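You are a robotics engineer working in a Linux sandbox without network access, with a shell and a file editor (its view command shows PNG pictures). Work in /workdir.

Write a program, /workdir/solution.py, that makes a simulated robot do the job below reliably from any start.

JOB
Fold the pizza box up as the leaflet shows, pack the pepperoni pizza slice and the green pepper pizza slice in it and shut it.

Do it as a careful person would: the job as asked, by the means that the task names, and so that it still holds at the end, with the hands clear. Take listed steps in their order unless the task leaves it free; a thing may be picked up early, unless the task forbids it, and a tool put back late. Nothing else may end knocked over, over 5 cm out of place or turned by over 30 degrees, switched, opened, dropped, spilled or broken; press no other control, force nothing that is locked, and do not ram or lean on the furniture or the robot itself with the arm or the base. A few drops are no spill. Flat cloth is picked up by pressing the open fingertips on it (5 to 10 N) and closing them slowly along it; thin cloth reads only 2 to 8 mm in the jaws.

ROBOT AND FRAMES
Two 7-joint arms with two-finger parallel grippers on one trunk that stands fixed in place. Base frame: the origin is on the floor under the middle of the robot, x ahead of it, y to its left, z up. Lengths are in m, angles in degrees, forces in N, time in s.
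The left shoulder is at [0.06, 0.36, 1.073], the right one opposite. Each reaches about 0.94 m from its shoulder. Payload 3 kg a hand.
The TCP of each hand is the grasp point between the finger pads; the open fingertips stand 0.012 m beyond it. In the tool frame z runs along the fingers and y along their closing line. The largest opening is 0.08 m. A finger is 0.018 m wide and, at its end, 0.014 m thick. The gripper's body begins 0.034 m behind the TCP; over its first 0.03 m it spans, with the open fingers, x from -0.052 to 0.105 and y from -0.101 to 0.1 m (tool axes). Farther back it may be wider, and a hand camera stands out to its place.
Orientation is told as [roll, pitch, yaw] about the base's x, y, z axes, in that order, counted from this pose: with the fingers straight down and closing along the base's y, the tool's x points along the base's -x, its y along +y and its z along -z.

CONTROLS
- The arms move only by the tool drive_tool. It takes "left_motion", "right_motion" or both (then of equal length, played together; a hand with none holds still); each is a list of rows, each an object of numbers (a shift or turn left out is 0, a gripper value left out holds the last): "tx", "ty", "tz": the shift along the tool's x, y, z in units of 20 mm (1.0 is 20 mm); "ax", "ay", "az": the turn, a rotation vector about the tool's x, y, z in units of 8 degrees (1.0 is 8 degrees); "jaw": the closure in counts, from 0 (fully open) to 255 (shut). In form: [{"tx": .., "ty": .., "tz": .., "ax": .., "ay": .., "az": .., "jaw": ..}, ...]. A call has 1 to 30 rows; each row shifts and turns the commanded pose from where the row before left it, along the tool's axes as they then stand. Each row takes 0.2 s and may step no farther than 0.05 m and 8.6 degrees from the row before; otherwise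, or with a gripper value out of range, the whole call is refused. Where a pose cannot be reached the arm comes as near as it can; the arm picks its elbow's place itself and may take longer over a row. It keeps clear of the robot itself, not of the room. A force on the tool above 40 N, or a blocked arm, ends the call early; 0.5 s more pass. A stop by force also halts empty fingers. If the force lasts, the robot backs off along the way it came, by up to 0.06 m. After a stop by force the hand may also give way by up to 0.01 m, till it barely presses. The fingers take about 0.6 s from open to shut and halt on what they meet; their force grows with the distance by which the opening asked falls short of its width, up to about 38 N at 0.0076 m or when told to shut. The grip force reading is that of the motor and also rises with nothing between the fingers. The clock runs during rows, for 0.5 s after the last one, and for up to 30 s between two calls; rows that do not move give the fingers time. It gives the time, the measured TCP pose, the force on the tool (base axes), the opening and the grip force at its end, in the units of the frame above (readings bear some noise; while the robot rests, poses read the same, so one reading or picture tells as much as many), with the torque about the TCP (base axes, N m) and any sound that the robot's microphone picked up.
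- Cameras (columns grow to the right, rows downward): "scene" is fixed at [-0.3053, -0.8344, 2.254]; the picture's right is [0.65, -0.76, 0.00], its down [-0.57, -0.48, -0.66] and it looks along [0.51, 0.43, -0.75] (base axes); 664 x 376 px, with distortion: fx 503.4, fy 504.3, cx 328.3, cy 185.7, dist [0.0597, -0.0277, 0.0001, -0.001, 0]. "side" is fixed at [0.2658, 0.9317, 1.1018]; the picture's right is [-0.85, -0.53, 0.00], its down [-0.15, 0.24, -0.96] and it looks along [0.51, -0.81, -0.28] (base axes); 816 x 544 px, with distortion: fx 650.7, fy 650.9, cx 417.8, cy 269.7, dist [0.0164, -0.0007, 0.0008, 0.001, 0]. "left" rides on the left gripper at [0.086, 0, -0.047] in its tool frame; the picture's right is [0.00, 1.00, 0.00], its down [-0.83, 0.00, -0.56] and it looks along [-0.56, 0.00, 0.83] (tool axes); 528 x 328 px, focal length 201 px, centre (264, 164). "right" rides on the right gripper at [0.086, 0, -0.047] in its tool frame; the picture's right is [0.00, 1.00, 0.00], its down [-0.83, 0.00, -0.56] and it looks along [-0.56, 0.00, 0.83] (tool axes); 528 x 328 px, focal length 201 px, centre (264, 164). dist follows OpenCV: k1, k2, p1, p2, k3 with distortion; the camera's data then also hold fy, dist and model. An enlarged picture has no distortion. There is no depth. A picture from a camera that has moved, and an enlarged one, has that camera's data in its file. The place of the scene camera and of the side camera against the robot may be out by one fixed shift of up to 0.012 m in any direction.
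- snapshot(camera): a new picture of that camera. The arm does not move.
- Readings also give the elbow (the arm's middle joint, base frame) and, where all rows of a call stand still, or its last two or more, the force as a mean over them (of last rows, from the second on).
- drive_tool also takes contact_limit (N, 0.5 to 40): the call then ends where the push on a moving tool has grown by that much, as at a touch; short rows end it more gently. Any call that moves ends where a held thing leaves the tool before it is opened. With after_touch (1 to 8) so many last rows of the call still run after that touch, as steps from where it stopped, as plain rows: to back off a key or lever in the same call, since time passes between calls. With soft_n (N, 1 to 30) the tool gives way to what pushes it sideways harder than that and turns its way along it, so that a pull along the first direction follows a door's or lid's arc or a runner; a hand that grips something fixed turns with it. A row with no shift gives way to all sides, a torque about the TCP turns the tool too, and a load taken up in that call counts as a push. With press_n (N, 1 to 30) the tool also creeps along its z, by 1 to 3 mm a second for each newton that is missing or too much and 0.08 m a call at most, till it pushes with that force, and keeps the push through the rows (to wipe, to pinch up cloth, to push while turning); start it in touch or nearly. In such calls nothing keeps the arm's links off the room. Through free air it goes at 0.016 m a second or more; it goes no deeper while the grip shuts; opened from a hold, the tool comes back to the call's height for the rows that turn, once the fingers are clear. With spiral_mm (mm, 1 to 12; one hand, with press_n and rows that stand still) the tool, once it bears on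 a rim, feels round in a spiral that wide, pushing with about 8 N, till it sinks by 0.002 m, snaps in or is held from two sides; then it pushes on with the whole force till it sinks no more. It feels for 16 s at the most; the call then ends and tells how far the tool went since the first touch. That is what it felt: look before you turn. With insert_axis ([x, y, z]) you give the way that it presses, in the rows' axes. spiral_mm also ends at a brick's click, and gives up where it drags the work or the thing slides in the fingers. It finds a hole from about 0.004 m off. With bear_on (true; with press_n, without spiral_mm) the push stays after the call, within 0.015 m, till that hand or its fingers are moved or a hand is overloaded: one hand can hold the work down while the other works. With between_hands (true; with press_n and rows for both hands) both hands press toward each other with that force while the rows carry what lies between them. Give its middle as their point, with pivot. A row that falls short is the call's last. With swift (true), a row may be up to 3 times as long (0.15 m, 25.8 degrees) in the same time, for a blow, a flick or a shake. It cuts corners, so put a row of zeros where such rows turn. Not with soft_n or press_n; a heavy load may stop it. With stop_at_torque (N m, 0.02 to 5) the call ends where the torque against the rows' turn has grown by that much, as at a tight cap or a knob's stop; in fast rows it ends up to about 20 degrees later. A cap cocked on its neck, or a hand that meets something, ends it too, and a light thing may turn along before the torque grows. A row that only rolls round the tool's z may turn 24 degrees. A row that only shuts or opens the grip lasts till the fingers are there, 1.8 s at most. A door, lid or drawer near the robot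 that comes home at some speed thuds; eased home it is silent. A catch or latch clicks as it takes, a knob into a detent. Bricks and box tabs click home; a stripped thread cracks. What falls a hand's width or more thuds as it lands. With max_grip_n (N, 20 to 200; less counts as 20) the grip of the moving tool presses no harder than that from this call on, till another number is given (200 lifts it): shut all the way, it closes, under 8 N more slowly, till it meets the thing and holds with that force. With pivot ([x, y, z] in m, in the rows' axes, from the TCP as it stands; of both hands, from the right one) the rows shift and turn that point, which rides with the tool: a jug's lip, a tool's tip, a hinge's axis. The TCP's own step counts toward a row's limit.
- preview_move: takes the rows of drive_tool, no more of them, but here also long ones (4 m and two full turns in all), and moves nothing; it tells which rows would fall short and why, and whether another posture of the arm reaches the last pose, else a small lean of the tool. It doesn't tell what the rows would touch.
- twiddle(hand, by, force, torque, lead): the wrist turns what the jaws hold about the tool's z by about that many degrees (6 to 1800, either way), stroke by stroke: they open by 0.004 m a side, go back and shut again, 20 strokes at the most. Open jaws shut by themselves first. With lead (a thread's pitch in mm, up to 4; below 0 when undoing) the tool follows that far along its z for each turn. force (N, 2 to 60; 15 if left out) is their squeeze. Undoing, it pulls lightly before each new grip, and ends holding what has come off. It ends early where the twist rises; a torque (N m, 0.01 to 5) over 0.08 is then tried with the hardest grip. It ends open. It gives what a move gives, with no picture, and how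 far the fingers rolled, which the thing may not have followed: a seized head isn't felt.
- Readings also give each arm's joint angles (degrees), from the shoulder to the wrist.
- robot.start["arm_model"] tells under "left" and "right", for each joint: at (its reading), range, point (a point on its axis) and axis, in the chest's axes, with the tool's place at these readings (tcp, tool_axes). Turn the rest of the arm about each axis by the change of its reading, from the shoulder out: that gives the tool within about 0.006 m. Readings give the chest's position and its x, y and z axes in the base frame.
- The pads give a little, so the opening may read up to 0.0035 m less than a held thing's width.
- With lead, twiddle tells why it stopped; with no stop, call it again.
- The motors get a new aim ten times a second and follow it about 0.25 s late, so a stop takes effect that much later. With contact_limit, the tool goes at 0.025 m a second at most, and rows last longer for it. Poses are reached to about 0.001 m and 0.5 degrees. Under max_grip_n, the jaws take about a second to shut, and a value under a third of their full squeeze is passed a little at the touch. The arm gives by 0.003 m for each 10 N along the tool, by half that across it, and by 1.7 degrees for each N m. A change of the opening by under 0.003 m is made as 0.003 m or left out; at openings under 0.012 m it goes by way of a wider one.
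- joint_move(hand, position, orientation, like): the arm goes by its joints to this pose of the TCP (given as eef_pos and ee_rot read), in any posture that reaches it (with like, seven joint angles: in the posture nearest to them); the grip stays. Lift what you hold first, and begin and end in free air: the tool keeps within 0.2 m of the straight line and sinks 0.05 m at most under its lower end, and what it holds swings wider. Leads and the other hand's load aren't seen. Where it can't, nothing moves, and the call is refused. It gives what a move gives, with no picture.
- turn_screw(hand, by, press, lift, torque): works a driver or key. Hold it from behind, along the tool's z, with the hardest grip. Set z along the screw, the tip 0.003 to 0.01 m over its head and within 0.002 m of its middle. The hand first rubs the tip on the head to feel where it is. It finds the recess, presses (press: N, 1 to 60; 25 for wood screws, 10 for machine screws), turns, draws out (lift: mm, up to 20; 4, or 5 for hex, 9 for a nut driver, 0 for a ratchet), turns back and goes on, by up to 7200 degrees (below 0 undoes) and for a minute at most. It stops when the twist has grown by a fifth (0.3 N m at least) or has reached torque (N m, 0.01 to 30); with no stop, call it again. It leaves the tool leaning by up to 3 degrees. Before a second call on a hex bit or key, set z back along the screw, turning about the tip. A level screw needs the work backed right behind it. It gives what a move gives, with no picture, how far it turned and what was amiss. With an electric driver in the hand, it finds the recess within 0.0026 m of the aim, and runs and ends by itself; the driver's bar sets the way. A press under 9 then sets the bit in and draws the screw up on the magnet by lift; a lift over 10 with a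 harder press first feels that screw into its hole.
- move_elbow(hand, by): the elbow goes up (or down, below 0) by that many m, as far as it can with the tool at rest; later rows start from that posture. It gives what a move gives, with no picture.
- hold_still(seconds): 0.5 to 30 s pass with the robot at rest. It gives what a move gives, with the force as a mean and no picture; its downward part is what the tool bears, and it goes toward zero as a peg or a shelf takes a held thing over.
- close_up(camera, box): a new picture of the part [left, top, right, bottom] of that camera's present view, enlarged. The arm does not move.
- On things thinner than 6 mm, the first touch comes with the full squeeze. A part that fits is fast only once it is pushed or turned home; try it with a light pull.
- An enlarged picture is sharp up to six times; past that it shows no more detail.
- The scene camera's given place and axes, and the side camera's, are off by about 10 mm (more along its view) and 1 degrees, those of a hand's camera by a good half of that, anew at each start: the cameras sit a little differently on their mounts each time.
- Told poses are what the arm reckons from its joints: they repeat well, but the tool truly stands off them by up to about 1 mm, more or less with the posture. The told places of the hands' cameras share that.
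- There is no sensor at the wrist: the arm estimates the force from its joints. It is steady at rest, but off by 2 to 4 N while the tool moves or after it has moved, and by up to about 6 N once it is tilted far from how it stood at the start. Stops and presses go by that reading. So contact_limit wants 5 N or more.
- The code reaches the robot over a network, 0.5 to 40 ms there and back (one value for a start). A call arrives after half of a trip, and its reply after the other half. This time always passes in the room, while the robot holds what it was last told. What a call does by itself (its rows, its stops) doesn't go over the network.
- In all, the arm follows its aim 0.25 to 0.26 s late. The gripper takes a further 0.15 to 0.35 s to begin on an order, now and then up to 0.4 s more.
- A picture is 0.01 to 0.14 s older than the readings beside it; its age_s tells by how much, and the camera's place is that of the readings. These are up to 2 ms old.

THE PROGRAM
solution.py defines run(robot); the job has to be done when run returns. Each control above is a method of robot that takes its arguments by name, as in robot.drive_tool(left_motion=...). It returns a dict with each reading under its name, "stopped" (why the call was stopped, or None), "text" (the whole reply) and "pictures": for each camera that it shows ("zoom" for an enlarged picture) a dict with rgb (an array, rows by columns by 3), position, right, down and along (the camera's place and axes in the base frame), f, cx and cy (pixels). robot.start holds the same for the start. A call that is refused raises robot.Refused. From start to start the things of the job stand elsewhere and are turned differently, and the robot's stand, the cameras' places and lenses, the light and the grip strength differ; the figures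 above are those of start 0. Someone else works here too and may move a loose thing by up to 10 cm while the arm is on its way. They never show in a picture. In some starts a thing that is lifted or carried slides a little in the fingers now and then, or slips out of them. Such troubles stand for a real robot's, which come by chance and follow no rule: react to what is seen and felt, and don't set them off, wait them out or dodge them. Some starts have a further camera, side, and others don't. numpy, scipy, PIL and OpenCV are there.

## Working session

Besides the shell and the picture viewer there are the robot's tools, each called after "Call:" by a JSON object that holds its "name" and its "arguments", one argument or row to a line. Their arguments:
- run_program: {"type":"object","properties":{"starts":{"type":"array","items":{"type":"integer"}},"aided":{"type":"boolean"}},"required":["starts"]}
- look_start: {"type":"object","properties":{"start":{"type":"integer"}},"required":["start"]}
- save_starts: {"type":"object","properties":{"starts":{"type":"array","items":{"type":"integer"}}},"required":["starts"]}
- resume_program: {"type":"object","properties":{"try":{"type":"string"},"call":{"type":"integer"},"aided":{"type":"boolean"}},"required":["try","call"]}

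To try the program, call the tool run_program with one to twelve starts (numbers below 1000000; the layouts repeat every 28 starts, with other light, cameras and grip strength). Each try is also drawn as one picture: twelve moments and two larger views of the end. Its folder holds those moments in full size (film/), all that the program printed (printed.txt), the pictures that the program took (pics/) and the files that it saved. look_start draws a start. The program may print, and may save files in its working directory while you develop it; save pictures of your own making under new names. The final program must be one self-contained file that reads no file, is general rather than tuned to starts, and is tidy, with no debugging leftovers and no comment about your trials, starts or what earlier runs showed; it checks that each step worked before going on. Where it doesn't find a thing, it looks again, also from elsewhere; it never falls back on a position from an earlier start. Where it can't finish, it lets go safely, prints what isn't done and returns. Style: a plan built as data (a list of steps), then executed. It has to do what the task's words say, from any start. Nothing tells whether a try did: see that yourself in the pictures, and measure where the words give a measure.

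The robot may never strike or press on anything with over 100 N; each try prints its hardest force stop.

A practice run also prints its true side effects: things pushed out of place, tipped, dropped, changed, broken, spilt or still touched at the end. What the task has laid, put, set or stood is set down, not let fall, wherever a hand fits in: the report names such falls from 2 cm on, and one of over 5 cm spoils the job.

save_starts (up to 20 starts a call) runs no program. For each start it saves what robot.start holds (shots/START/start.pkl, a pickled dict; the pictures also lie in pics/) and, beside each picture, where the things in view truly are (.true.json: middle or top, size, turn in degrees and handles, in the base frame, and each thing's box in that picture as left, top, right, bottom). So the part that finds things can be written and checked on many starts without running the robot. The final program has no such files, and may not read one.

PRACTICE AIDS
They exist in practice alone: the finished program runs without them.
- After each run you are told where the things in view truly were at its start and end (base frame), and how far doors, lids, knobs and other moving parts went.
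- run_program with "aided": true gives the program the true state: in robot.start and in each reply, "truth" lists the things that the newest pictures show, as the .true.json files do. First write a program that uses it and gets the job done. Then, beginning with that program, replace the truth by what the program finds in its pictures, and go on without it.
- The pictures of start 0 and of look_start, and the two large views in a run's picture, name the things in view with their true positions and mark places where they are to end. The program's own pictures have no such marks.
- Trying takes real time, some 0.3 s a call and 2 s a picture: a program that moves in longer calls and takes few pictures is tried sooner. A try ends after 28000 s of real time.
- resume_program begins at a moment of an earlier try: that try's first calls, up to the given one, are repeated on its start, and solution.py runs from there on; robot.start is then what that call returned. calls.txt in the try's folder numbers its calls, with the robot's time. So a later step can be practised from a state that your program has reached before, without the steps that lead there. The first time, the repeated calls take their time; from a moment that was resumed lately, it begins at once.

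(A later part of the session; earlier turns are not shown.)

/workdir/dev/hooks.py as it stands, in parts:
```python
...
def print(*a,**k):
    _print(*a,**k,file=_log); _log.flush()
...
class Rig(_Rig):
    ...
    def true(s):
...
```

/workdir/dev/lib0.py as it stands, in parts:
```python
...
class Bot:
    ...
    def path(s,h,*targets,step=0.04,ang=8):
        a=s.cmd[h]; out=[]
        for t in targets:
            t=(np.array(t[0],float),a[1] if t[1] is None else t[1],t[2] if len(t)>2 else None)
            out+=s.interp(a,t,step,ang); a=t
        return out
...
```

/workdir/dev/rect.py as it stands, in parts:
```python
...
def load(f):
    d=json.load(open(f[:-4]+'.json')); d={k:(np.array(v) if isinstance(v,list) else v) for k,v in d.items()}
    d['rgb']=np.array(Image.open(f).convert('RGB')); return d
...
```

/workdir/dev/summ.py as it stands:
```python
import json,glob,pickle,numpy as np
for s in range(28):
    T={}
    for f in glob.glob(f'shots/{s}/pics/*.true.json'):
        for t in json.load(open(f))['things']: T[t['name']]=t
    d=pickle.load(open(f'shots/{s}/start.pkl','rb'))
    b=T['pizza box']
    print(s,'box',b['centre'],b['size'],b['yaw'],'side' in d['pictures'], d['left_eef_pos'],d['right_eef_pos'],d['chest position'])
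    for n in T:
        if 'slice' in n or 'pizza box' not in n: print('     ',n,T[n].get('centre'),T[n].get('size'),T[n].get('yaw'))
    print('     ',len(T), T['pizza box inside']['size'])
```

```bash
cd /workdir; cat dev/ops.py; cat dev/hooks.py; cat dev/mk.sh dev/last.sh dev/tile.py
```

```text
DEBUG=False
def touch(r,h,pose,hover=10):
    r.move(h,pose.shifted(Z*hover)); r.move(h,pose.shifted(Z*2.5),step=4)
    r.move(h,pose.shifted(r.give(h,-6*Z)-Z),step=1.2)
    return pose.shifted(Z*(r.pose(h).p[2]-pose.p[2]))
def hold(r,h,B,at,R,gap,N,high=90):
    sp=lowest(R,gap)
    r.travel(h,B.pose((*at[:2],high),R,sp,gap))
    p=touch(r,h,B.pose(at,R,sp))
    r.move(h,p.shifted(r.give(h,-N*Z)),step=2); return p
def letgo(r,h,hp,up=80):
    r.move(h,hp.shifted(Z*2),step=4); r.shift(h,Z*up)
def lift_side(r,B,s,hp,K='left',F='right',N=11,v=10,top=60,lean=15):
    R=grip(-90,(V,s*1),(U,-lean)); sp=(9,-s*24,12); gap=20
    r.travel(K,B.pose((s*146,v,60),R,sp,gap))
    p=touch(r,K,B.pose((s*144,v,0),R,sp)); z=B.local(p.p+p.R@sp)[2]
    r.move(K,B.pose((s*141,v,z+0.1),R,sp),step=2)
    r.settle(K,B.pose((s*141,v,z+0.1),R,sp)); r.st(K,'near')
    off=r.aim[K].p-r.pose(K).p
    def at(th,n,t=0):
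        d=B.way(s*cos(th),0,sin(th)); nn=B.way(-s*sin(th),0,cos(th))
        return B.pose((s*(91.5+48*cos(th)),v,z+0.1+48*sin(th)-max(0,th-35)*0.1),R,sp).shifted(off+r.give(K,-n*d+t*nn))
    r.play({K:r.line(K,[at(0,N,-1)],1),F:r.aim[F].towards(hp.shifted(r.give(F,-22*Z+B.way(s*N*0.4,0,0))),0.4,8)}); r.st(K,'push')
    r.play({K:[at(2,N,2),at(6,N,4),at(12,N,5),at(20,N,5),at(28,N,5),at(36,N*.9,5)]+[at(a,8,5) for a in range(44,top+1,8)]}); r.st(K,'lift')
    r.look("up")
    r.play({K:[at(a,0,0) for a in range(top-8,top//2-5,-8)]})
    r.shift(K,B.way(s*15,0,0)); r.shift(K,B.way(0,0,50))
def side_pose(B,s,th,v,R,sp,rad=38):
    if th<90: P=(91.5+48*cos(th)+1.5*sin(th),max(1,1.5+48*sin(th)-11))
    else:
        rr=37+(rad-37)*min(1,(th-90)/30); P=(91.5+rr*cos(th)+1.5*sin(th),1.5+rr*sin(th)-1.5*cos(th))
    return B.pose((s*P[0],v,P[1]),R,sp)
def fold_side(r,B,s,a0,top,K='left',v=65,lean=0,wait=0,first=True,extra=0):
    R=grip(-90,(U,-lean)); sp=(0,-s*24,12)
    at=lambda th,t: side_pose(B,s,th,v,R,sp).shifted(r.give(K,t*B.way(-s*sin(th),0,cos(th))))
    if first:
        p=at(a0,0).shifted(B.way(s*6,0,0))
        r.travel(K,p.shifted(Z*50,20)); r.move(K,p,step=15)
    r.play({K:r.line(K,[at(a,6+(extra*max(0,a-127)/33)) for a in np.linspace(a0+5,top,int((top-a0)/7))],8)}); r.st(K,'fold')
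    if wait: r.call('hold_still',seconds=wait)
    r.look('over')
    r.play({K:r.line(K,[at(a,0) for a in np.linspace(top-5,top/2-12,10)],8)})
    r.look('rest')


TIP=np.array([(x,y,0) for x in(-9,9) for y in(-14,14)],float)
def ear_pose(B,s,e,beta,R,alpha=84,rad=36,z=13):
    up=vec(s*cos(alpha),0,sin(alpha)); inw=vec(-s*sin(alpha),0,cos(alpha))
    along=e*V*cos(beta)+inw*sin(beta); n=-e*V*sin(beta)+inw*cos(beta)
    P=vec(s*91.5,e*93.2,1.5)+up*(z-1.5)+rad*along-(1.5+((TIP@R.T)@n).max())*n
    P[2]=z+rad*along[2]
    return B.pose(P,R),B.way(*n)
def fold_ear(r,B,h,s,e,top=145,wait=8,b0=-20,alpha=84):
    R=grip(0 if s<0 else 180,(U,-e*17),(V,s*7))
    at=lambda b,t=0:(lambda p,n:p.shifted(r.give(h,t*n)))(*ear_pose(B,s,e,b,R,alpha))
    p=at(b0); r.travel(h,p.shifted(Z*55,0)); r.move(h,p,step=15)
    r.play({h:r.line(h,[at(b,1.2) for b in np.linspace(b0+8,top,18)],10)}); r.st(h,'ear')
    if wait: r.call('hold_still',seconds=wait)
    r.look('earover')
    r.play({h:r.line(h,[at(b) for b in np.linspace(top-8,top/2-5,7)],12)})
    r.shift(h,Z*55); r.look('earrest')
def lift_front(r,B,F,u=0,N=7,L=102.5,top=80):
    R=grip(180,(U,-1)); gap=20; sp=(0,-24,12)
    r.travel(F,B.pose((u,-102.5-L,60),R,sp,gap))
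    p=touch(r,F,B.pose((u,-101.5-L,0),R,sp)); z=B.local(p.p+p.R@sp)[2]
    r.move(F,B.pose((u,-98-L,z+0.1),R,sp),step=2)
    r.settle(F,B.pose((u,-98-L,z+0.1),R,sp)); r.st(F,'near')
    off=r.aim[F].p-r.pose(F).p
    def at(th,n,t=0):
        d=B.way(0,-cos(th),sin(th)); nn=B.way(0,sin(th),cos(th))
        l=L-min(0.17*th,5)
        return B.pose((u,-96.5-l*cos(th)-1.5*sin(th),z+0.1+l*sin(th)-np.clip((th-35)*0.3,0,10)),R,sp).shifted(off+r.give(F,-n*d+t*nn))
    r.move(F,at(0,N,-1),step=1); r.st(F,'push')
    r.play({F:[at(a,N,min(a,2.5)) for a in np.arange(0.5,20,1.3)]+[at(a,N*min(1,(100-a)/60),2.5) for a in range(22,top+1,4)]}); r.st(F,'lift')
    r.call('hold_still',seconds=5)
    r.look('up')
    r.play({F:[at(a,0,0) for a in range(top-7,top//2-8,-8)]})
    r.shift(F,B.way(0,-15,30)); r.look('rest')
def pinch_side(r,B,K,v=70):
    R=grip(-90,(U,-15))
    r.travel(K,B.pose((-88,v,100),R,gap=40)); r.move(K,B.pose((-89,v,28),R),step=15)
    r.move(K,B.pose((-91.5,v,28),R,gap=0)); r.call('hold_still',seconds=1); r.st(K,'pinch')
    r.shift(K,r.give(K,-12*Z),step=2); r.st(K,'press')
def roll_front(r,B,F,u=-45,g=56,lean=15,a0=38):
    R=grip(180,(U,lean)); toe=vec(0,-g/2-14,12); heel=vec(0,-g/2,12); mid=(toe+heel)/2
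    def on(H,d,n,rad,t=0):
        h=max((R@(c-mid))@n for c in(toe,heel))
        return B.pose(H+rad*d-(1.5+h)*n,R,mid).shifted(r.give(F,t*B.way(*n)))
    up=lambda th,t=0: on(vec(u,-96.5,1.5),vec(0,-cos(th),sin(th)),vec(0,sin(th),cos(th)),90,t)
    over=lambda f,t=0: on(vec(u,-96.5-7*f/90,49.5),vec(0,sin(f),cos(f)),vec(0,cos(f),-sin(f)),41,t)
    p=up(a0); r.travel(F,p.shifted(B.way(0,-10,30),g)); r.move(F,p,step=15)
    r.move(F,*[up(a,2) for a in range(a0+6,91,8)],*[over(f,5) for f in range(8,91,8)],step=10); r.st(F,'over'); r.look('over',(0,-90,40),110,('side',))
    def jaws(hv,hz,ov,l):
        gap=(hv-ov)/cos(l); return B.pose((u,hv,hz),grip(180,(U,l)),(0,-gap/2,12),gap).shifted(r.give(F,-4*Z))
    S=[(-68,52,-68-g*cos(lean),lean),(-72,42,-112,12),(-63,38,-101,10),(-65,28,-99,6),(-73,22,-99,3),(-81,20,-99,0)]
    for a,b in zip(S,S[1:]):
        a,b=vec(*a),vec(*b); n=max(2,int(round(abs((a[0]-a[2])-(b[0]-b[2]))/4)))
        P=[]
        for k in range(1,n+1):
            gap=jaws(*(a+(b-a)*k/n)).gap
            for j in (2,1,0):
                p=jaws(*(a+(b-a)*(k-j/3)/n)); p.gap=gap; P.append(p)
        r.play({F:P}); r.st(F,'s'); r.look('s',(0,-90,40),110,('side',))
    r.shift(F,0*Z,0); r.call('hold_still',seconds=1); r.st(F,'shut'); r.look('shut',(0,-90,40),110,('side',))
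def front(r,B,F,u=-50,N=10,L=104.5):
    RR=lambda l: grip(180,(U,l)); toe=lambda g: vec(0,-g/2-14,12); sp=toe(20); R=RR(-1)
    r.travel(F,B.pose((u,-102.5-L,60),R,sp,20))
    p=touch(r,F,B.pose((u,-101.5-L,0),R,sp)); z=B.local(p.p+p.R@sp)[2]
    r.move(F,B.pose((u,-98-L,z+0.1),R,sp),step=2)
    r.settle(F,B.pose((u,-98-L,z+0.1),R,sp)); r.st(F,'near')
    off=r.aim[F].p-r.pose(F).p
    def at(th,n,t=0):
        d=B.way(0,-cos(th),sin(th)); nn=B.way(0,sin(th),cos(th)); l=L-min(0.12*th,1.5)-np.clip((th-45)*0.4,0,12)
        return B.pose((u,-96.5-l*cos(th)-1.5*sin(th),z+0.1+l*sin(th)),RR(np.clip((th-6)*1.2,-1,22)),sp).shifted(off+r.give(F,-n*d+t*nn))
    r.move(F,at(0,0,-3),at(0,N+3,-3),step=1); r.st(F,'push')
    flat=lambda *a: Pose(at(*a).p+at(*a).R@sp-at(0,0).R@sp,at(0,0).R)
    r.play({F:[flat(a,N+3,min(a,2.5)) for a in np.arange(0.5,22,1.3)]+[flat(22,N+3,2.5)]*8}); r.st(F,'stroke'); r.look('stroke')
    r.play({F:[flat(a,n,0) for a,n in((18,8),(14,6),(10,3),(7,-2),(4,-4),(0,-3))]}); r.look('back')
    r.move(F,at(0,-2,-3),at(0,N,-3),step=1); r.st(F,'push')
    r.play({F:[at(a,N,min(a,2.5)) for a in np.arange(0.5,20,1.3)]+[at(a,N*np.clip((70-a)/50,0,1),2.5) for a in range(22,47,4)]}); r.st(F,'lift'); r.look('l45',(0,-90,40),110,('side',))
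    r.play({F:[at(a,N*np.clip((70-a)/50,0,1),2.5) for a in range(50,91,4)]}); r.st(F,'up'); r.look('l90',(0,-90,40),110,('side',))
    def steps(S,make):
        P=[]
        for a,b in zip(S,S[1:]):
            a,b=vec(*a),vec(*b); n=max(1,int(round(abs(make(*a).gap-make(*b).gap)/4)),int(np.linalg.norm(make(*a).p-make(*b).p)/12))
            for k in range(1,n+1):
                gap=make(*(a+(b-a)*k/n)).gap
                for j in (2,1,0):
                    p=make(*(a+(b-a)*(k-j/3)/n)); p.gap=gap; P.append(p)
        return P
    tp=lambda v,z,g,l: B.pose((u,v,z),RR(l),toe(g),g)
    r.play({F:steps([(-97,93,20,22),(-78,88,40,30),(-61,76,58,38)],tp)}); r.st(F,'over'); r.look('over',(0,-90,40),110,('side',))
    def jaws(ov,oz,g,l): return B.pose((u,ov,oz),RR(l),(0,g/2,12),g)
    S=[(-118,32,58,38),(-98,38,42,38),(-98,38,42,18),(-98,37,42,0),(-98.5,28,38,0),(-99,20,30,0),(-99,13,22,0),(-99,11,16,0)]
    for a,b in zip(S,S[1:]):
        r.play({F:r.line(F,steps([a,b],jaws),10,4)}); r.st(F,'s'); r.look('s',(0,-90,40),110,('side',))
    r.shift(F,0*Z,0); r.call('hold_still',seconds=1); r.st(F,'shut'); r.look('shut',(0,-90,40),110,('side',))
    for l in(6,12,0):
        p=jaws(-98.5,12,14,l); p.gap=None
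        r.move(F,p,angle=2); r.st(F,l); r.look('rock',(0,-90,40),110,('side',))

# ---------------- dev only ----------------
import pickle, sys, time
from PIL import Image
_log=open('log.txt','w'); _print=print
def print(*a,**k):
    _print(*a,**k,file=_log); _log.flush()
np.set_printoptions(suppress=True,linewidth=220,precision=1)
def _seg(a,b,n=8): return a+(b-a)*np.linspace(0,1,n)[:,None]
HB=[((-9,9),(-54,54),(-5,12)),((-24,24),(-101,101),(-60,-34)),((-31,31),(-103,103),(-108,-60)),((-53,-28),(-18,18),(-80,-43)),((75,108),(-17,17),(-81,-48))]
def _boxpts(bx,d=12):
    g=[np.linspace(a,b,max(2,int((b-a)/d)+1)) for a,b in bx]
    return np.stack(np.meshgrid(*g),-1).reshape(-1,3)
HP=np.vstack([_boxpts(b) for b in HB[1:]])
def spheres(arm,q):
    P,A,p,R=arm.forward(np.array(q,float)); z=R[:,2]
    S=[np.c_[_seg(P[0],P[2]),[65]*8],np.c_[_seg(P[2],P[3],3),[68]*3],np.c_[_seg(P[3],P[4],10),[58]*10],np.c_[_seg(P[4],p-210*z,3),[55]*3],np.c_[_seg(p-250*z,p-150*z,4),[52,52,48,44]]]
    b=-arm.outward*A[5]; f=(P[3]-P[4])/np.linalg.norm(P[3]-P[4])
    S.append(np.array([[*(P[4]+75*b),55],[*(P[4]+85*b+50*f),40],[*(P[4]+80*b+100*f),35],[*(P[4]+55*b+160*f),40]]))
    return np.vstack(S),p,R
def boxdist(pts,p,R,gap):
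    L=(pts-p)@R; out=[]
    for i,b in enumerate(HB):
        b=np.array(b,float)
        if i==0: b[1]=(-gap/2-24,gap/2+24); b[2]=(-34,12)
        d=np.maximum(b[:,0]-L,L-b[:,1]); out.append(np.linalg.norm(np.maximum(d,0),axis=1)+np.minimum(d.max(1),0))
    return np.min(out,0)
def clearance(rig):
    S={h:spheres(rig.arms[h],rig.read[h+'_joint angles']) for h in HANDS}
    a,b=S['left'][0],S['right'][0]
    arm=(np.linalg.norm(a[:,None,:3]-b[None,:,:3],axis=2)-a[:,3:]-b[:,3]).min()
    hand=1e9
    for h,o in(('left','right'),('right','left')):
        s,p,R=S[h]; s2,p2,R2=S[o]
        hand=min(hand,(boxdist(s2[:,:3],p,R,rig.gap(h))-s2[:,3]).min(),boxdist(HP@R2.T+p2,p,R,rig.gap(h)).min())
    return round(arm),round(hand)
HIDE=[]
_Rig=Rig
class Rig(_Rig):
    def __init__(s,robot):
        s.T={}; s.k=0; s.cams={}; s.n=0; s.stops=0; s.rec=[]; s.robot=robot
        st=dict(robot.start)
        s.eat(st)
        if 'left_eef_pos' not in st or 'chest position' not in st: st.update(robot.hold_still(seconds=0.5)); s.n+=1
        st.setdefault('arm_model',ARM_MODEL)
        class P: pass
        p=P(); p.start=st
        _Rig.__init__(s,p); s.robot=robot
    def eat(s,r):
        for t in r.get('truth',[]) or []: s.T[t['name'].replace('pizza box ','')]=t; t['n']=s.n
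    def call(s,name,**a):
        try: r=_Rig.call(s,name,**a)
        except s.robot.Refused as e:
            print('REFUSED',name,str(e)[:200]); raise
        s.n+=1; s.eat(r)
        if r.get('stopped'):
            print('STOP',s.n,r['stopped'][:200]); s.stops+=1
            if s.stops>25: raise SystemExit
        for l in r['text'].split('\n'):
            if 'out of reach' in l: print('SHORT',s.n,l[:200]); raise SystemExit
            if 'sound' in l or 'heard' in l: print('SOUND',s.n,l[:200])
        if name in('drive_tool','joint_move'):
            c=clearance(s)
            if min(c)<6: print('CLEAR',s.n,c)
        return r
    def play(s,paths,**o):
        ok=_Rig.play(s,paths,**o)
        for h in HANDS:
            if ok: s.rec.append((h,s.read[h+'_joint angles'],s.pose(h).p-s.aim[h].p,Rotation.from_matrix(s.pose(h).R@s.aim[h].R.T).as_rotvec(),s.force(h),s.read[h+'_torque']))
        pickle.dump(s.rec,open('rec.pkl','wb'))
        return ok
    def st(s,h,tag='',B=None):
        B=B or s.B; p=s.pose(h)
        print(' ',s.n,tag,h[0],'tip',B.local(p.p+12*p.R[:,2]),'err',(p.p-s.aim[h].p)@B.axes,'F',s.force(h)@B.axes,'w %.1f %.1f'%(s.gap(h),s.read[h+'_grip_force']),'cl',clearance(s))
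    def zoom(s,cam,P,rad):
        if cam not in s.cams or cam in HANDS: s.cams[cam]=s.call('snapshot',camera=cam)['pictures'][cam]
        pic=s.cams[cam]
        d=P/1000-pic['position']; z=d@pic['along']
        u=pic['cx']+pic['f']*(d@pic['right'])/z; v=pic['cy']+pic['f']*(d@pic['down'])/z; r=pic['f']*rad/1000/z
        H,W=pic['rgb'].shape[:2]; ru=r*W/H
        return s.call('close_up',camera=cam,box=[int(max(0,u-ru)),int(max(0,v-r)),int(min(W,u+ru)),int(min(H,v+r))])['pictures']['zoom']
    def save(s,img,tag):
        s.k+=1; Image.fromarray(img).save('v%02d_%s.png'%(s.k,str(tag).replace(' ','')))
    def true(s):
        M={'pizza box':(0,0),'right side':(91.5,0),'left side':(-91.5,0),'front wall':(0,-96.5),'back wall':(0,96.5)}
        n=max(s.T[k]['n'] for k in M if k in s.T)
        ks=[k for k in M if k in s.T and s.T[k]['n']>=n-1]
        if len(ks)<2: return s.B
        A=np.array([M[k] for k in ks]);Q=1000*np.array([s.T[k].get('pivot',s.T[k]['centre'])[:2] for k in ks]);a=A-A.mean(0);q=Q-Q.mean(0)
        th=np.degrees(np.arctan2((a[:,0]*q[:,1]-a[:,1]*q[:,0]).sum(),(a*q).sum()))
        c=Q.mean(0)-turn(Z,th)[:2,:2]@A.mean(0)
        s.B=Frame((*c,740),th) if abs(th)<90 else Frame((*c,740),wrap(th+180),-1)
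        return s.B
    def ang(s,k): return s.T[k]['now']
    def look(s,tag,P=(0,0,30),rad=170,cams=('scene',)):
        if not hasattr(s,'B'):
            s.cams['scene']=s.call('snapshot',camera='scene')['pictures']['scene']; s.true()
        for c in cams:
            if c in HANDS: s.save(s.call('snapshot',camera=c)['pictures'][c]['rgb'],tag+c[0])
            else: s.save(s.zoom(c,s.B.point(*P),rad)['rgb'],tag)
        B=s.true(); b=s.T['pizza box']
        print('LOOK',s.n,tag,B.origin[:2],round(B.yaw,1),'t',b['tilt'],b['centre'][2],' '.join('%s=%d%s'%(k.replace('left ','L').replace('right ','R').replace('front ','f').replace('back ','b').replace(' ',''),round(t['now']),'' if t['n']>=s.n-len(cams) else '?') for k,t in sorted(s.T.items()) if "now" in t and abs(t["now"])>1.5 and not any(x in k for x in HIDE)))
        return B
#!/bin/bash
cd /workdir; cat src/a_base.py dev/armmodel.txt dev/hooks.py "$@" > solution.py; python3 -m py_compile solution.py
#!/bin/bash
ls -d /workdir/runs/* | tail -1
import sys
from PIL import Image
# tile.py cols width files...
cols=int(sys.argv[1]); w=int(sys.argv[2]); fs=sys.argv[3:]
ims=[Image.open(f).convert('RGB') for f in fs]
ims=[i.resize((w,int(i.size[1]*w/i.size[0])),Image.LANCZOS) for i in ims]
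h=max(i.size[1] for i in ims); rows=(len(ims)+cols-1)//cols
W=Image.new('RGB',(w*cols,h*rows))
from PIL import ImageDraw
d=ImageDraw.Draw(W)
for k,i in enumerate(ims):
    W.paste(i,(w*(k%cols),h*(k//cols))); d.text((w*(k%cols)+2,h*(k//cols)+2),fs[k].split('/')[-1][:-4],fill=(255,255,0))
W.save('/workdir/dev/a.png')
```

```bash
cd /workdir; cat dev/e12.py dev/e13.py dev/e14.py dev/e16.py; cat dev/offl.py; tail -5 runs/040_start1/calls.txt; ls runs/040_start1
```

```text
def run(robot):
    r=Rig(robot); B=r.look('s'); K,F='left','right'
    r.travel(K,B.pose((0,250,150),grip(-90)))
    hp=hold(r,F,B,(0,-20,3),grip(-90,(U,38)),20,22); r.st(F)
    for s in(-1,1):
        lift_side(r,B,s,hp); B=r.look('rel')
        r.shift(K,B.way(-s*30,120,40))
    letgo(r,F,hp)
    hp=hold(r,F,B,(0,-70,3),grip(180,(U,22)),20,25); r.st(F)
    for s in(1,-1):
        B=r.look('pre')
        fold_side(r,B,s,22,141,wait=20,extra=12); r.shift(K,B.way(s*8,0,0)); r.shift(K,B.way(0,20,60)); B=r.look('free')
    for s in(-1,1):
        fold_ear(r,r.B,K,s,1,grip(-90,(U,-15)),top=140,wait=10,b0=-40)
    r.shift(K,B.way(-50,100,40))
    r.look('end',cams=('scene','side'))
def run(robot):
    r=Rig(robot); B=r.look('s'); K,F='left','right'
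    r.shift(K,B.way(0,100,40))
    r.aim[F]=r.pose(F)
    letgo(r,F,r.pose(F),60); B=r.look('s')
    hp=hold(r,F,B,(0,-125,3),grip(180,(U,20)),20,20,60); r.st(F)
    for s in(-1,1):
        fold_ear(r,r.B,K,s,1)
    letgo(r,F,hp,80); r.shift(F,B.way(0,-60,0))
    hp=hold(r,K,r.B,(0,135,3),grip(0,(U,-20)),20,20,70); r.st(K)
    for s in(-1,1):
        fold_ear(r,r.B,F,s,-1)
    r.shift(F,B.way(-50,-100,40))
    r.look('end',cams=('scene','side'))
HIDE[:]=["back ear"]
def run(robot):
    r=Rig(robot); B=r.look('s'); K,F='left','right'
    r.shift(F,B.way(0,-30,40))
    letgo(r,K,r.pose(K),70); B=r.look('s')
    pinch_side(r,B,K); B=r.look('pinched')
    front(r,B,F)
    r.shift(F,0*Z,40); r.shift(F,B.way(0,0,60)); r.shift(F,B.way(0,-100,0))
    r.look('end',cams=('scene','side'))
HIDE[:]=["back ear"]
def run(robot):
    r=Rig(robot); r.B=Frame((640,86,740),-3); B=r.look('s',cams=('side',)); K,F='left','right'
    r.aim[F]=B.pose((-50,-91,11),grip(180))
    r.st(F)
    def go(v,z,l,tag=''):
        r.move(F,B.pose((-50,v,z),grip(180,(U,l))),angle=2,step=2); r.st(F,(v,z,l)); r.look('rock',(0,-90,40),110,('side',))
        t=r.T; print('     ',[t[k]['now'] for k in('front wall','wall top','inner wall')])
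    for v,z,l in((-88,13,0),(-86,14,6),(-86,14,12),(-86,15,18),(-86,15,24),(-86,14,12),(-86,14,0),(-86,14,-8),(-84,16,8),(-84,16,20),(-90,12,0)):
        go(v,z,l)
    r.shift(F,0*Z,40); r.look('end',cams=('side',))
import os; os.makedirs('/tmp/o',exist_ok=True); os.chdir('/tmp/o')
exec(open('/workdir/src/a_base.py').read()+open('/workdir/dev/armmodel.txt').read()+open('/workdir/dev/hooks.py').read())
print=_print
d=pickle.load(open('/workdir/shots/1/start.pkl','rb'))
class _R: start=d
rig=Rig(_R)
def clear2(pl,pr,ql=None,qr=None,sw=15):
    rig.read=dict(d); m=[]
    for h,p,q in(('left',pl,ql),('right',pr,qr)):
        if q is None: q,e=rig.arms[h].posture(p,sw); m.append(round(e,1))
        rig.read[h+'_joint angles']=q; rig.read[h+'_grip_width']=(p.gap or 20)/1000
    return clearance(rig),m
204 336.1 s close_up
205 339.0 s drive_tool
206 339.0 s close_up
207 340.9 s drive_tool
208 340.9 s close_up
calls.txt
film
film.png
log.txt
pics
printed.txt
rec.pkl
solution.py
v01_s.png
v02_rock.png
v03_rock.png
v04_rock.png
v05_rock.png
v06_rock.png
v07_rock.png
v08_rock.png
v09_rock.png
v10_rock.png
v11_rock.png
v12_rock.png
v13_end.png
```

View /workdir/runs/040_start1/film.png

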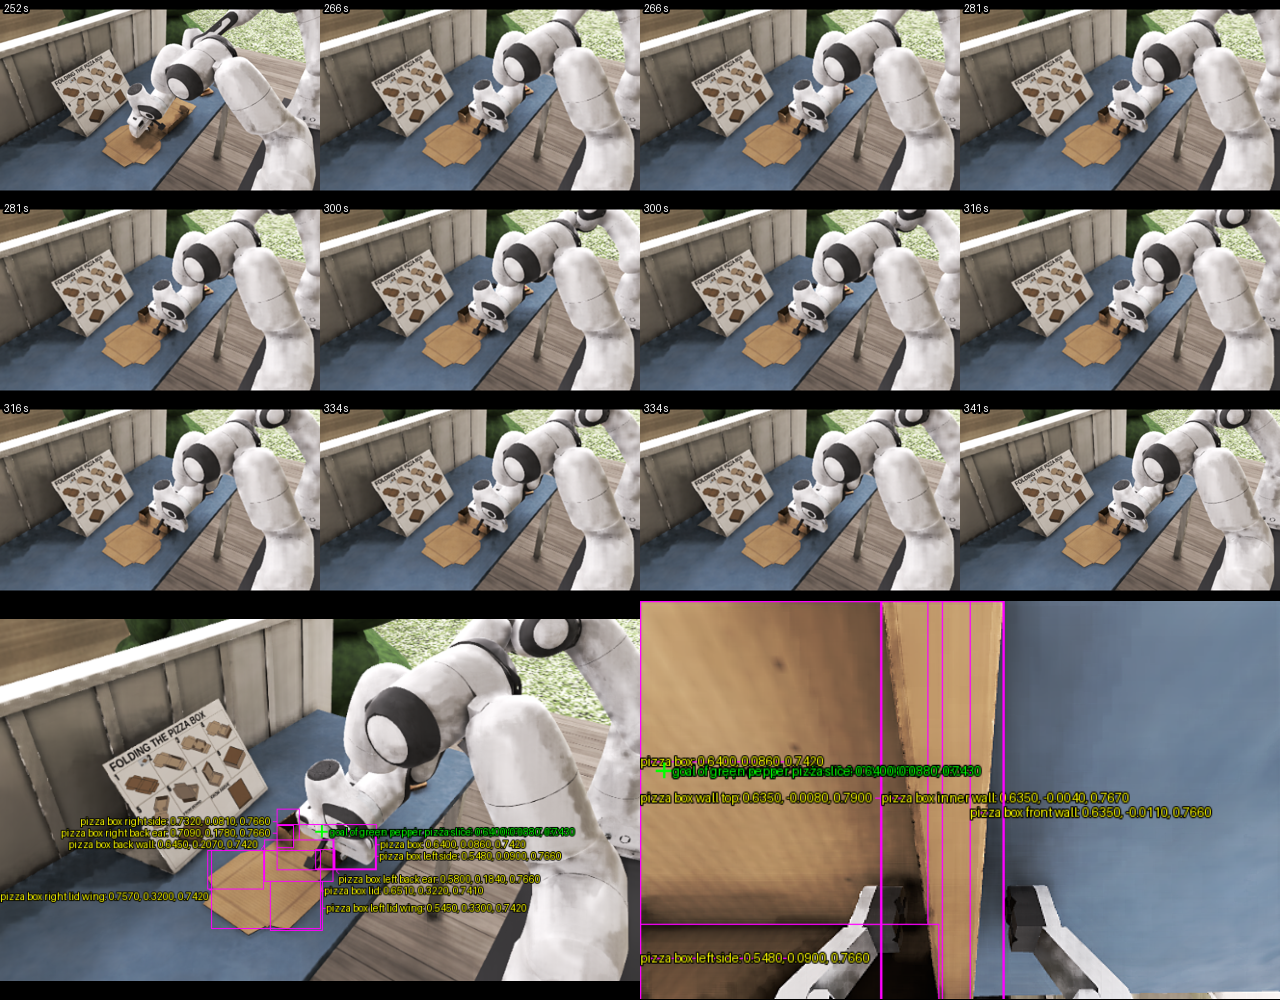

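```bash
cd /workdir; cat runs/040_start1/log.txt | tail -20; cat runs/040_start1/printed.txt | tail; python3 dev/summ.py; ls pics runs/040_start1/pics | head -40
```

```text
  13 (-86, 14, 12) r tip [-49.3 -90.9  14.1] err [ 1.4 -2.4  0.2] F [ 1.4 -0.6  3.5] w 12.9 19.1 cl (108, 36)
LOOK 14 rock [639.6  86.6] -2.7 t 0 0.742 fwall=90 innerwall=109 Lfear=90 Lside=90 Rfear=90 Rside=88 walltop=70
      [89.8, 69.6, 109.0]
  15 (-86, 14, 0) r tip [-49.  -91.2  12.7] err [ 1.7 -2.7 -1.3] F [ 2.4 -5.5  0.1] w 9.7 12.9 cl (78, 22)
LOOK 16 rock [639.6  88.2] -2.6 t 0 0.742 fwall=90 innerwall=110 Lfear=90 Lside=90 Rfear=90 Rside=88 walltop=68
      [90.5, 68.5, 110.0]
  17 (-86, 14, -8) r tip [-48.7 -93.8  12.5] err [ 2.2 -3.9 -1.5] F [ 0.6 -6.8  1. ] w 10.5 21.0 cl (58, 13)
LOOK 18 rock [640.   88.8] -2.4 t 0 0.742 fwall=90 innerwall=102 Lfear=90 Lside=90 Rfear=90 Rside=89 walltop=78
      [90.5, 78.1, 102.3]
  19 (-84, 16, 8) r tip [-49.8 -92.4  13.5] err [ 1.6 -3.6 -2.5] F [ 4.9 -5.  -1.3] w 10.5 20.9 cl (97, 31)
LOOK 20 rock [639.6  88.2] -2.6 t 0 0.742 fwall=90 innerwall=106 Lfear=90 Lside=90 Rfear=90 Rside=89 walltop=74
      [89.8, 74.3, 105.9]
  21 (-84, 16, 20) r tip [-49.7 -90.5  15.1] err [ 1.1 -2.2 -0.8] F [ 2.9 -2.1 -1.2] w 14.8 21.4 cl (125, 41)
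LOOK 22 rock [639.4  87.6] -2.7 t 0 0.742 fwall=90 innerwall=108 Lfear=90 Lside=90 Rfear=90 Rside=89 walltop=73
      [89.8, 72.7, 107.5]
SOUND 23 heard: click, click
  23 (-90, 12, 0) r tip [-49.3 -94.1  12.7] err [ 1.1 -0.6  0.7] F [ 1.6 -0.4  3.1] w 9.4 20.9 cl (79, 24)
LOOK 24 rock [639.4  86.6] -2.7 t 0 0.742 fwall=90 innerwall=100 Lfear=90 Lside=90 Rfear=90 Rside=89 walltop=80
      [89.7, 80.4, 100.0]
LOOK 26 end [639.6  85.8] -2.6 t 0 0.742 fwall=90 innerwall=99 Lfear=90 Lside=90 Rfear=90 Rside=89 walltop=80
0 box [0.713, 0.284, 0.741] [0.183, 0.193, 0.003] -180.0 True [0.5931, 0.3036, 1.0371] [0.3913, -0.6182, 1.0052] [0.0001, 0.0001, 1.0731]
      pepperoni pizza slice [0.77, -0.177, 0.761] [0.054, 0.13, 0.018] 80.0
      green pepper pizza slice [0.614, -0.141, 0.761] [0.054, 0.13, 0.018] 75.0
      16 [0.156, 0.156]
1 box [0.642, 0.087, 0.741] [0.183, 0.193, 0.003] -3.0 True [0.572, 0.1691, 1.0199] [0.5203, -0.3766, 1.0498] [0.0, 0.0, 1.073]
      pepperoni pizza slice [0.618, -0.292, 0.761] [0.054, 0.13, 0.018] -115.0
      green pepper pizza slice [0.759, -0.367, 0.761] [0.054, 0.13, 0.018] -120.0
      serving board [0.688, -0.329, 0.746] [0.1, 0.33, 0.012] -118.0
      16 [0.156, 0.156]
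2 box [0.731, 0.213, 0.741] [0.183, 0.193, 0.003] -8.0 True [0.5166, 0.3017, 1.008] [0.5534, -0.163, 1.0575] [0.0001, -0.0, 1.0728]
      pepperoni pizza slice [0.679, -0.252, 0.761] [0.054, 0.13, 0.018] -72.0
      green pepper pizza slice [0.833, -0.21, 0.761] [0.054, 0.13, 0.018] -77.0
      serving board [0.756, -0.231, 0.746] [0.1, 0.33, 0.012] -75.0
      16 [0.156, 0.156]
3 box [0.7, 0.198, 0.741] [0.183, 0.193, 0.003] -8.0 True [0.5457, 0.2736, 1.0155] [0.4486, -0.7358, 0.9782] [-0.0, -0.0001, 1.0729]
      pepperoni pizza slice [0.737, -0.217, 0.761] [0.054, 0.13, 0.018] -95.0
      green pepper pizza slice [0.896, -0.24, 0.761] [0.054, 0.13, 0.018] -100.0
      16 [0.156, 0.156]
4 box [0.681, 0.253, 0.741] [0.183, 0.193, 0.003] 29.0 True [0.558, 0.316, 0.9803] [0.6298, -0.15, 1.039] [0.0002, 0.0, 1.0731]
      pepperoni pizza slice [0.693, -0.055, 0.761] [0.054, 0.13, 0.018] -88.0
      green pepper pizza slice [0.853, -0.057, 0.761] [0.054, 0.13, 0.018] -93.0
      serving board [0.773, -0.056, 0.746] [0.1, 0.33, 0.012] -91.0
      16 [0.156, 0.156]
5 box [0.66, 0.252, 0.741] [0.183, 0.193, 0.003] -19.0 True [0.6092, 0.3021, 0.9756] [0.5497, -0.1218, 1.0355] [-0.0, -0.0001, 1.073]
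      pepperoni pizza slice [0.703, -0.234, 0.761] [0.054, 0.13, 0.018] -13.0
      green pepper pizza slice [0.747, -0.08, 0.761] [0.054, 0.13, 0.018] -18.0
      16 [0.156, 0.156]
6 box [0.691, 0.119, 0.741] [0.183, 0.193, 0.003] 36.0 True [0.4999, 0.2128, 1.0054] [0.5088, -0.2105, 1.0608] [0.0001, -0.0001, 1.073]
      pepperoni pizza slice [0.704, -0.26, 0.761] [0.054, 0.13, 0.018] -46.0
      green pepper pizza slice [0.825, -0.156, 0.761] [0.054, 0.13, 0.018] -51.0
      serving board [0.764, -0.208, 0.746] [0.1, 0.33, 0.012] -49.0
      16 [0.156, 0.156]
7 box [0.629, 0.203, 0.741] [0.183, 0.193, 0.003] 28.0 True [0.4497, 0.2925, 0.9861] [0.5488, -0.1858, 1.0374] [-0.0001, 0.0, 1.073]
      pepperoni pizza slice [0.847, -0.062, 0.761] [0.054, 0.13, 0.018] 142.0
      green pepper pizza slice [0.743, -0.183, 0.761] [0.054, 0.13, 0.018] 137.0
      serving board [0.795, -0.123, 0.746] [0.1, 0.33, 0.012] 139.0
      16 [0.156, 0.156]
8 box [0.691, 0.179, 0.741] [0.183, 0.193, 0.003] -9.0 True [0.5468, 0.2114, 1.0372] [0.5842, -0.3556, 0.9915] [0.0001, 0.0001, 1.073]
      pepperoni pizza slice [0.84, -0.3, 0.761] [0.054, 0.13, 0.018] 88.0
      green pepper pizza slice [0.681, -0.286, 0.761] [0.054, 0.13, 0.018] 83.0
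      serving board [0.76, -0.293, 0.746] [0.1, 0.33, 0.012] 85.0
      16 [0.156, 0.156]
9 box [0.651, 0.179, 0.741] [0.183, 0.193, 0.003] -22.0 True [0.5325, 0.3193, 1.0384] [0.6104, -0.1821, 1.0414] [0.0001, -0.0001, 1.0729]
      pepperoni pizza slice [0.733, -0.26, 0.761] [0.054, 0.13, 0.018] 46.0
      green pepper pizza slice [0.624, -0.143, 0.761] [0.054, 0.13, 0.018] 41.0
      serving board [0.678, -0.201, 0.746] [0.1, 0.33, 0.012] 43.0
      16 [0.156, 0.156]
10 box [0.714, 0.093, 0.741] [0.183, 0.193, 0.003] 0.0 True [0.5319, 0.2187, 1.0343] [0.483, -0.281, 1.0238] [-0.0, 0.0003, 1.0729]
      pepperoni pizza slice [0.701, -0.193, 0.761] [0.054, 0.13, 0.018] -93.0
      green pepper pizza slice [0.86, -0.209, 0.761] [0.054, 0.13, 0.018] -98.0
      serving board [0.78, -0.201, 0.746] [0.1, 0.33, 0.012] -96.0
      16 [0.156, 0.156]
11 box [0.692, 0.393, 0.741] [0.183, 0.193, 0.003] 8.0 True [0.5103, 0.3262, 0.9767] [0.6708, -0.114, 0.9744] [-0.0001, -0.0001, 1.0731]
      pepperoni pizza slice [0.841, -0.092, 0.761] [0.054, 0.13, 0.018] 151.0
      green pepper pizza slice [0.756, -0.227, 0.761] [0.054, 0.13, 0.018] 146.0
      serving board [0.799, -0.16, 0.746] [0.1, 0.33, 0.012] 148.0
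      16 [0.156, 0.156]
12 box [0.723, 0.166, 0.741] [0.183, 0.193, 0.003] -1.0 True [0.506, 0.1663, 1.0268] [0.5128, -0.2548, 0.9898] [0.0001, 0.0001, 1.0729]
      pepperoni pizza slice [0.71, -0.19, 0.761] [0.054, 0.13, 0.018] 144.0
      green pepper pizza slice [0.609, -0.314, 0.761] [0.054, 0.13, 0.018] 139.0
      serving board [0.659, -0.252, 0.746] [0.1, 0.33, 0.012] 141.0
      15 [0.156, 0.156]
13 box [0.649, 0.226, 0.741] [0.183, 0.193, 0.003] 24.0 True [0.5671, 0.2841, 1.0695] [0.394, -0.6145, 1.0081] [0.0001, -0.0001, 1.0729]
      pepperoni pizza slice [0.865, -0.125, 0.761] [0.054, 0.13, 0.018] 123.0
      green pepper pizza slice [0.726, -0.205, 0.761] [0.054, 0.13, 0.018] 118.0
      16 [0.156, 0.156]
14 box [0.616, 0.098, 0.741] [0.183, 0.193, 0.003] 17.0 True [0.5708, 0.1494, 1.0782] [0.5117, -0.2289, 1.036] [-0.0, -0.0, 1.0729]
      pepperoni pizza slice [0.901, -0.168, 0.761] [0.054, 0.13, 0.018] 141.0
      green pepper pizza slice [0.793, -0.287, 0.761] [0.054, 0.13, 0.018] 136.0
      16 [0.156, 0.156]
15 box [0.615, 0.07, 0.741] [0.183, 0.193, 0.003] -13.0 True [0.4825, 0.0548, 1.0375] [0.4769, -0.3531, 1.081] [0.0, 0.0, 1.073]
      pepperoni pizza slice [0.801, -0.428, 0.761] [0.054, 0.13, 0.018] 32.0
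      green pepper pizza slice [0.723, -0.288, 0.761] [0.054, 0.13, 0.018] 27.0
      16 [0.156, 0.156]
16 box [0.571, 0.301, 0.741] [0.183, 0.193, 0.003] -8.0 True [0.5719, 0.3897, 1.0476] [0.5502, -0.1686, 1.0296] [0.0001, 0.0, 1.0731]
      pepperoni pizza slice [0.789, -0.085, 0.761] [0.054, 0.13, 0.018] 75.0
      green pepper pizza slice [0.637, -0.034, 0.761] [0.054, 0.13, 0.018] 70.0
      serving board [0.713, -0.06, 0.746] [0.1, 0.33, 0.012] 72.0
      16 [0.156, 0.156]
17 box [0.635, 0.232, 0.741] [0.183, 0.193, 0.003] 22.0 True [0.4532, 0.2794, 1.0648] [0.4038, -0.6007, 1.0149] [-0.0001, 0.0, 1.0731]
      pepperoni pizza slice [0.685, -0.181, 0.761] [0.054, 0.13, 0.018] -30.0
      green pepper pizza slice [0.773, -0.047, 0.761] [0.054, 0.13, 0.018] -35.0
      16 [0.156, 0.156]
18 box [0.653, 0.084, 0.741] [0.183, 0.193, 0.003] -8.0 True [0.6616, 0.1808, 1.0486] [0.3053, -0.7006, 0.9729] [0.0001, -0.0002, 1.073]
      pepperoni pizza slice [0.705, -0.428, 0.761] [0.054, 0.13, 0.018] 20.0
      green pepper pizza slice [0.658, -0.275, 0.761] [0.054, 0.13, 0.018] 15.0
      16 [0.156, 0.156]
19 box [0.687, 0.23, 0.741] [0.183, 0.193, 0.003] -5.0 True [0.4952, 0.2259, 1.0824] [0.3739, -0.6388, 1.0058] [-0.0002, -0.0001, 1.0731]
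      pepperoni pizza slice [0.906, -0.234, 0.761] [0.054, 0.13, 0.018] 62.0
      green pepper pizza slice [0.77, -0.151, 0.761] [0.054, 0.13, 0.018] 57.0
      12 [0.156, 0.156]
20 box [0.64, 0.282, 0.741] [0.183, 0.193, 0.003] 9.0 True [0.5757, 0.3058, 0.976] [0.5571, -0.1224, 1.0344] [0.0001, 0.0001, 1.073]
      pepperoni pizza slice [0.783, -0.066, 0.761] [0.054, 0.13, 0.018] -168.0
      green pepper pizza slice [0.809, -0.224, 0.761] [0.054, 0.13, 0.018] -173.0
      16 [0.156, 0.156]
21 box [0.644, 0.249, 0.741] [0.183, 0.193, 0.003] 3.0 True [0.6028, 0.3346, 1.0718] [0.402, -0.6038, 1.0275] [0.0, 0.0001, 1.073]
      pepperoni pizza slice [0.862, -0.058, 0.761] [0.054, 0.13, 0.018] 175.0
      green pepper pizza slice [0.839, -0.216, 0.761] [0.054, 0.13, 0.018] 170.0
      16 [0.156, 0.156]
22 box [0.682, 0.236, 0.741] [0.183, 0.193, 0.003] 4.0 True [0.539, 0.3073, 0.9865] [0.6282, -0.1897, 1.0223] [-0.0001, -0.0001, 1.0728]
      pepperoni pizza slice [0.621, -0.101, 0.761] [0.054, 0.13, 0.018] -136.0
      green pepper pizza slice [0.727, -0.221, 0.761] [0.054, 0.13, 0.018] -141.0
      serving board [0.674, -0.161, 0.746] [0.1, 0.33, 0.012] -139.0
      16 [0.156, 0.156]
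23 box [0.7, 0.11, 0.741] [0.183, 0.193, 0.003] -7.0 True [0.6618, 0.188, 0.982] [0.5272, -0.2497, 1.0627] [-0.0, 0.0, 1.0733]
      pepperoni pizza slice [0.913, -0.218, 0.761] [0.054, 0.13, 0.018] 90.0
      green pepper pizza slice [0.753, -0.211, 0.761] [0.054, 0.13, 0.018] 85.0
      16 [0.156, 0.156]
24 box [0.616, 0.134, 0.741] [0.183, 0.193, 0.003] -3.0 True [0.5416, 0.2163, 1.0242] [0.4625, -0.2638, 1.0135] [0.0001, 0.0001, 1.0729]
      pepperoni pizza slice [0.591, -0.345, 0.761] [0.054, 0.13, 0.018] 1.0
      green pepper pizza slice [0.598, -0.185, 0.761] [0.054, 0.13, 0.018] -4.0
      serving board [0.595, -0.265, 0.746] [0.1, 0.33, 0.012] -2.0
      16 [0.156, 0.156]
25 box [0.703, 0.151, 0.741] [0.183, 0.193, 0.003] 0.0 True [0.6153, 0.246, 1.0634] [0.5108, -0.169, 1.025] [-0.0001, 0.0001, 1.073]
      pepperoni pizza slice [0.754, -0.128, 0.761] [0.054, 0.13, 0.018] 89.0
      green pepper pizza slice [0.594, -0.118, 0.761] [0.054, 0.13, 0.018] 84.0
      serving board [0.674, -0.123, 0.746] [0.1, 0.33, 0.012] 86.0
      16 [0.156, 0.156]
26 box [0.699, 0.178, 0.741] [0.183, 0.193, 0.003] 38.0 True [0.6046, 0.3047, 1.0637] [0.5908, -0.1692, 1.0002] [0.0001, -0.0, 1.0728]
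      pepperoni pizza slice [0.668, -0.2, 0.761] [0.054, 0.13, 0.018] -60.0
      green pepper pizza slice [0.812, -0.129, 0.761] [0.054, 0.13, 0.018] -65.0
      serving board [0.74, -0.164, 0.746] [0.1, 0.33, 0.012] -63.0
      16 [0.156, 0.156]
27 box [0.663, 0.161, 0.741] [0.183, 0.193, 0.003] 3.0 True [0.5857, 0.3248, 1.0062] [0.5878, -0.2015, 1.0273] [-0.0002, -0.0, 1.073]
      pepperoni pizza slice [0.778, -0.101, 0.761] [0.054, 0.13, 0.018] 121.0
      green pepper pizza slice [0.636, -0.175, 0.761] [0.054, 0.13, 0.018] 116.0
      serving board [0.707, -0.138, 0.746] [0.1, 0.33, 0.012] 118.0
      16 [0.156, 0.156]
pics:

runs/040_start1/pics:
217_zoom.json
217_zoom.png
218_side.json
218_side.png
219_zoom.json
219_zoom.png
221_zoom.json
221_zoom.png
223_zoom.json
223_zoom.png
225_zoom.json
225_zoom.png
227_zoom.json
227_zoom.png
229_zoom.json
229_zoom.png
231_zoom.json
231_zoom.png
233_zoom.json
233_zoom.png
235_zoom.json
235_zoom.png
238_zoom.json
238_zoom.png
240_zoom.json
240_zoom.png
242_zoom.json
242_zoom.png
244_zoom.json
244_zoom.png
```

```bash
cd /workdir; ls runs/00[1-6]*/ | head -80; python3 -c "
import json
d=json.load(open('shots/1/pics/000_scene.true.json')) if __import__('os').path.exists('shots/1/pics/000_scene.true.json') else None
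print(json.dumps(d)[:5000])
"; ls shots/1/pics
```

```text
runs/003_start1/:
calls.txt
film
film.png
pics
printed.txt
solution.py

runs/004_start1/:
calls.txt
film
film.png
pics
printed.txt
solution.py

runs/005_start1/:
calls.txt
film
film.png
pics
printed.txt
solution.py

runs/006_start1/:
calls.txt
film
film.png
log.txt
pics
printed.txt
solution.py
{"time_s": 0.0, "things": [{"name": "pizza box", "centre": [0.642, 0.087, 0.741], "size": [0.183, 0.193, 0.003], "yaw": -3.0, "tilt": 0, "foot_top_z": [0.74, 0.743], "box": [287, 195, 389, 260]}, {"name": "pepperoni pizza slice", "centre": [0.618, -0.292, 0.761], "size": [0.054, 0.13, 0.018], "yaw": -115.0, "tilt": 0, "foot_top_z": [0.752, 0.77], "box": [395, 146, 435, 173]}, {"name": "pizza box inside", "top": [0.642, 0.088, 0.743], "size": [0.156, 0.156], "yaw": -3.0}, {"name": "green pepper pizza slice", "centre": [0.759, -0.367, 0.761], "size": [0.054, 0.13, 0.018], "yaw": -120.0, "tilt": 0, "foot_top_z": [0.752, 0.77], "box": [370, 124, 404, 148]}, {"name": "pizza box left back ear", "centre": [0.532, 0.212, 0.741], "handles": [[0.543, 0.232, 0.741]], "moves": "turns", "axis": [1.0, -0.05, 0.0], "pivot": [0.53, 0.185, 0.741], "now": 0.0, "shut_open": [90.0, 0.0], "box": [332, 259, 361, 280]}, {"name": "pizza box back wall", "centre": [0.648, 0.207, 0.741], "moves": "turns", "axis": [1.0, -0.05, 0.0], "pivot": [0.647, 0.183, 0.741], "now": -0.0, "shut_open": [90.0, 0.0], "box": [273, 229, 344, 272]}, {"name": "pizza box left side", "centre": [0.526, 0.092, 0.741], "moves": "turns", "axis": [0.05, 1.0, 0.0], "pivot": [0.551, 0.091, 0.741], "now": 0.0, "shut_open": [90.0, 0.0], "box": [345, 220, 404, 268]}, {"name": "pizza box left lid wing", "centre": [0.548, 0.331, 0.741], "handles": [[0.535, 0.342, 0.741]], "moves": "turns",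 "axis": [0.05, 1.0, 0.0], "pivot": [0.566, 0.327, 0.741], "now": 0.0, "shut_open": [90.0, 0.0], "box": [279, 272, 333, 323]}, {"name": "pizza box lid", "centre": [0.653, 0.323, 0.741], "moves": "turns", "axis": [1.0, -0.05, 0.0], "pivot": [0.649, 0.231, 0.741], "now": 0.0, "shut_open": [90.0, 0.0], "box": [218, 239, 331, 321]}, {"name": "pizza box right back ear", "centre": [0.763, 0.201, 0.741], "handles": [[0.76, 0.222, 0.741]], "moves": "turns", "axis": [1.0, -0.05, 0.0], "pivot": [0.763, 0.174, 0.741], "now": 0.0, "shut_open": [90.0, 0.0], "box": [262, 221, 286, 239]}, {"name": "pizza box right side", "centre": [0.757, 0.081, 0.741], "moves": "turns", "axis": [-0.05, -1.0, 0.0], "pivot": [0.733, 0.082, 0.741], "now": 0.0, "shut_open": [90.0, 0.0], "box": [273, 189, 332, 229]}, {"name": "pizza box left front ear", "centre": [0.521, -0.03, 0.741], "handles": [[0.529, -0.053, 0.741]], "moves": "turns", "axis": [-1.0, 0.05, 0.0], "pivot": [0.521, -0.001, 0.741], "now": -0.0, "shut_open": [90.0, 0.0], "box": [389, 210, 412, 227]}, {"name": "serving board", "centre": [0.688, -0.329, 0.746], "size": [0.1, 0.33, 0.012], "yaw": -118.0, "tilt": 0, "foot_top_z": [0.74, 0.752], "box": [365, 126, 443, 182]}, {"name": "pizza box front wall", "centre": [0.636, -0.034, 0.741], "moves": "turns", "axis": [-1.0, 0.05, 0.0], "pivot": [0.637, -0.01, 0.741], "now": -0.0, "shut_open": [90.0, 0.0], "box": [333, 187, 399, 220]}, {"name": "pizza box wall top", "centre": [0.635, -0.061, 0.741], "moves": "turns", "axis": [-1.0, 0.05, 0.0], "pivot": [0.635, -0.058, 0.741], "now": -0.0, "shut_open": [90.0, 0.0], "box": [344, 187, 398, 211]}, {"name": "pizza box right lid wing", "centre": [0.759, 0.321, 0.741], "handles": [[0.773, 0.331, 0.741]], "moves": "turns", "axis": [-0.05, -1.0, 0.0], "pivot":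 [0.74, 0.318, 0.741], "now": 0.0, "shut_open": [90.0, 0.0], "box": [214, 239, 272, 280]}]}
000_left.json
000_left.png
000_left.true.json
000_right.json
000_right.png
000_right.true.json
000_scene.json
000_scene.png
000_scene.true.json
000_side.json
000_side.png
000_side.true.json
```

```bash
cd /workdir; ls runs/003_start1/pics runs/004_start1/pics runs/005_start1/pics; ls runs
```

```text
runs/003_start1/pics:
000_left.json
000_left.png
000_right.json
000_right.png
000_scene.json
000_scene.png
000_side.json
000_side.png
001_zoom.json
001_zoom.png
002_zoom.json
002_zoom.png
003_zoom.json
003_zoom.png

runs/004_start1/pics:
000_left.json
000_left.png
000_right.json
000_right.png
000_scene.json
000_scene.png
000_side.json
000_side.png
003_left.json
003_left.png
004_zoom.json
004_zoom.png
006_left.json
006_left.png
007_zoom.json
007_zoom.png
010_left.json
010_left.png
011_zoom.json
011_zoom.png
013_side.json
013_side.png
015_zoom.json
015_zoom.png
017_zoom.json
017_zoom.png
020_zoom.json
020_zoom.png

runs/005_start1/pics:
000_left.json
000_left.png
000_right.json
000_right.png
000_scene.json
000_scene.png
000_side.json
000_side.png
015_zoom.json
015_zoom.png
018_zoom.json
018_zoom.png
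020_zoom.json
020_zoom.png
022_zoom.json
022_zoom.png
024_zoom.json
024_zoom.png
027_zoom.json
027_zoom.png
029_zoom.json
029_zoom.png
032_zoom.json
032_zoom.png
003_start1
004_start1
005_start1
006_start1
007_start1
008_start1
009_start1
010_start1
011_start1
012_start1
013_start1
014_start1
015_start1
016_start1
017_start1
018_start1
019_start1
020_start1
021_start1
022_start1
023_start1
024_start1
025_start1
026_start1
027_start1
028_start1
029_start1
030_start1
031_start1
032_start1
033_start1
034_start1
035_start1
036_start1
037_start1
038_start1
039_start1
040_start1
```

```bash
cd /workdir; python3 dev/tile.py 2 800 runs/003_start1/pics/00[1-3]_zoom.png
```

```text
(no output)
```

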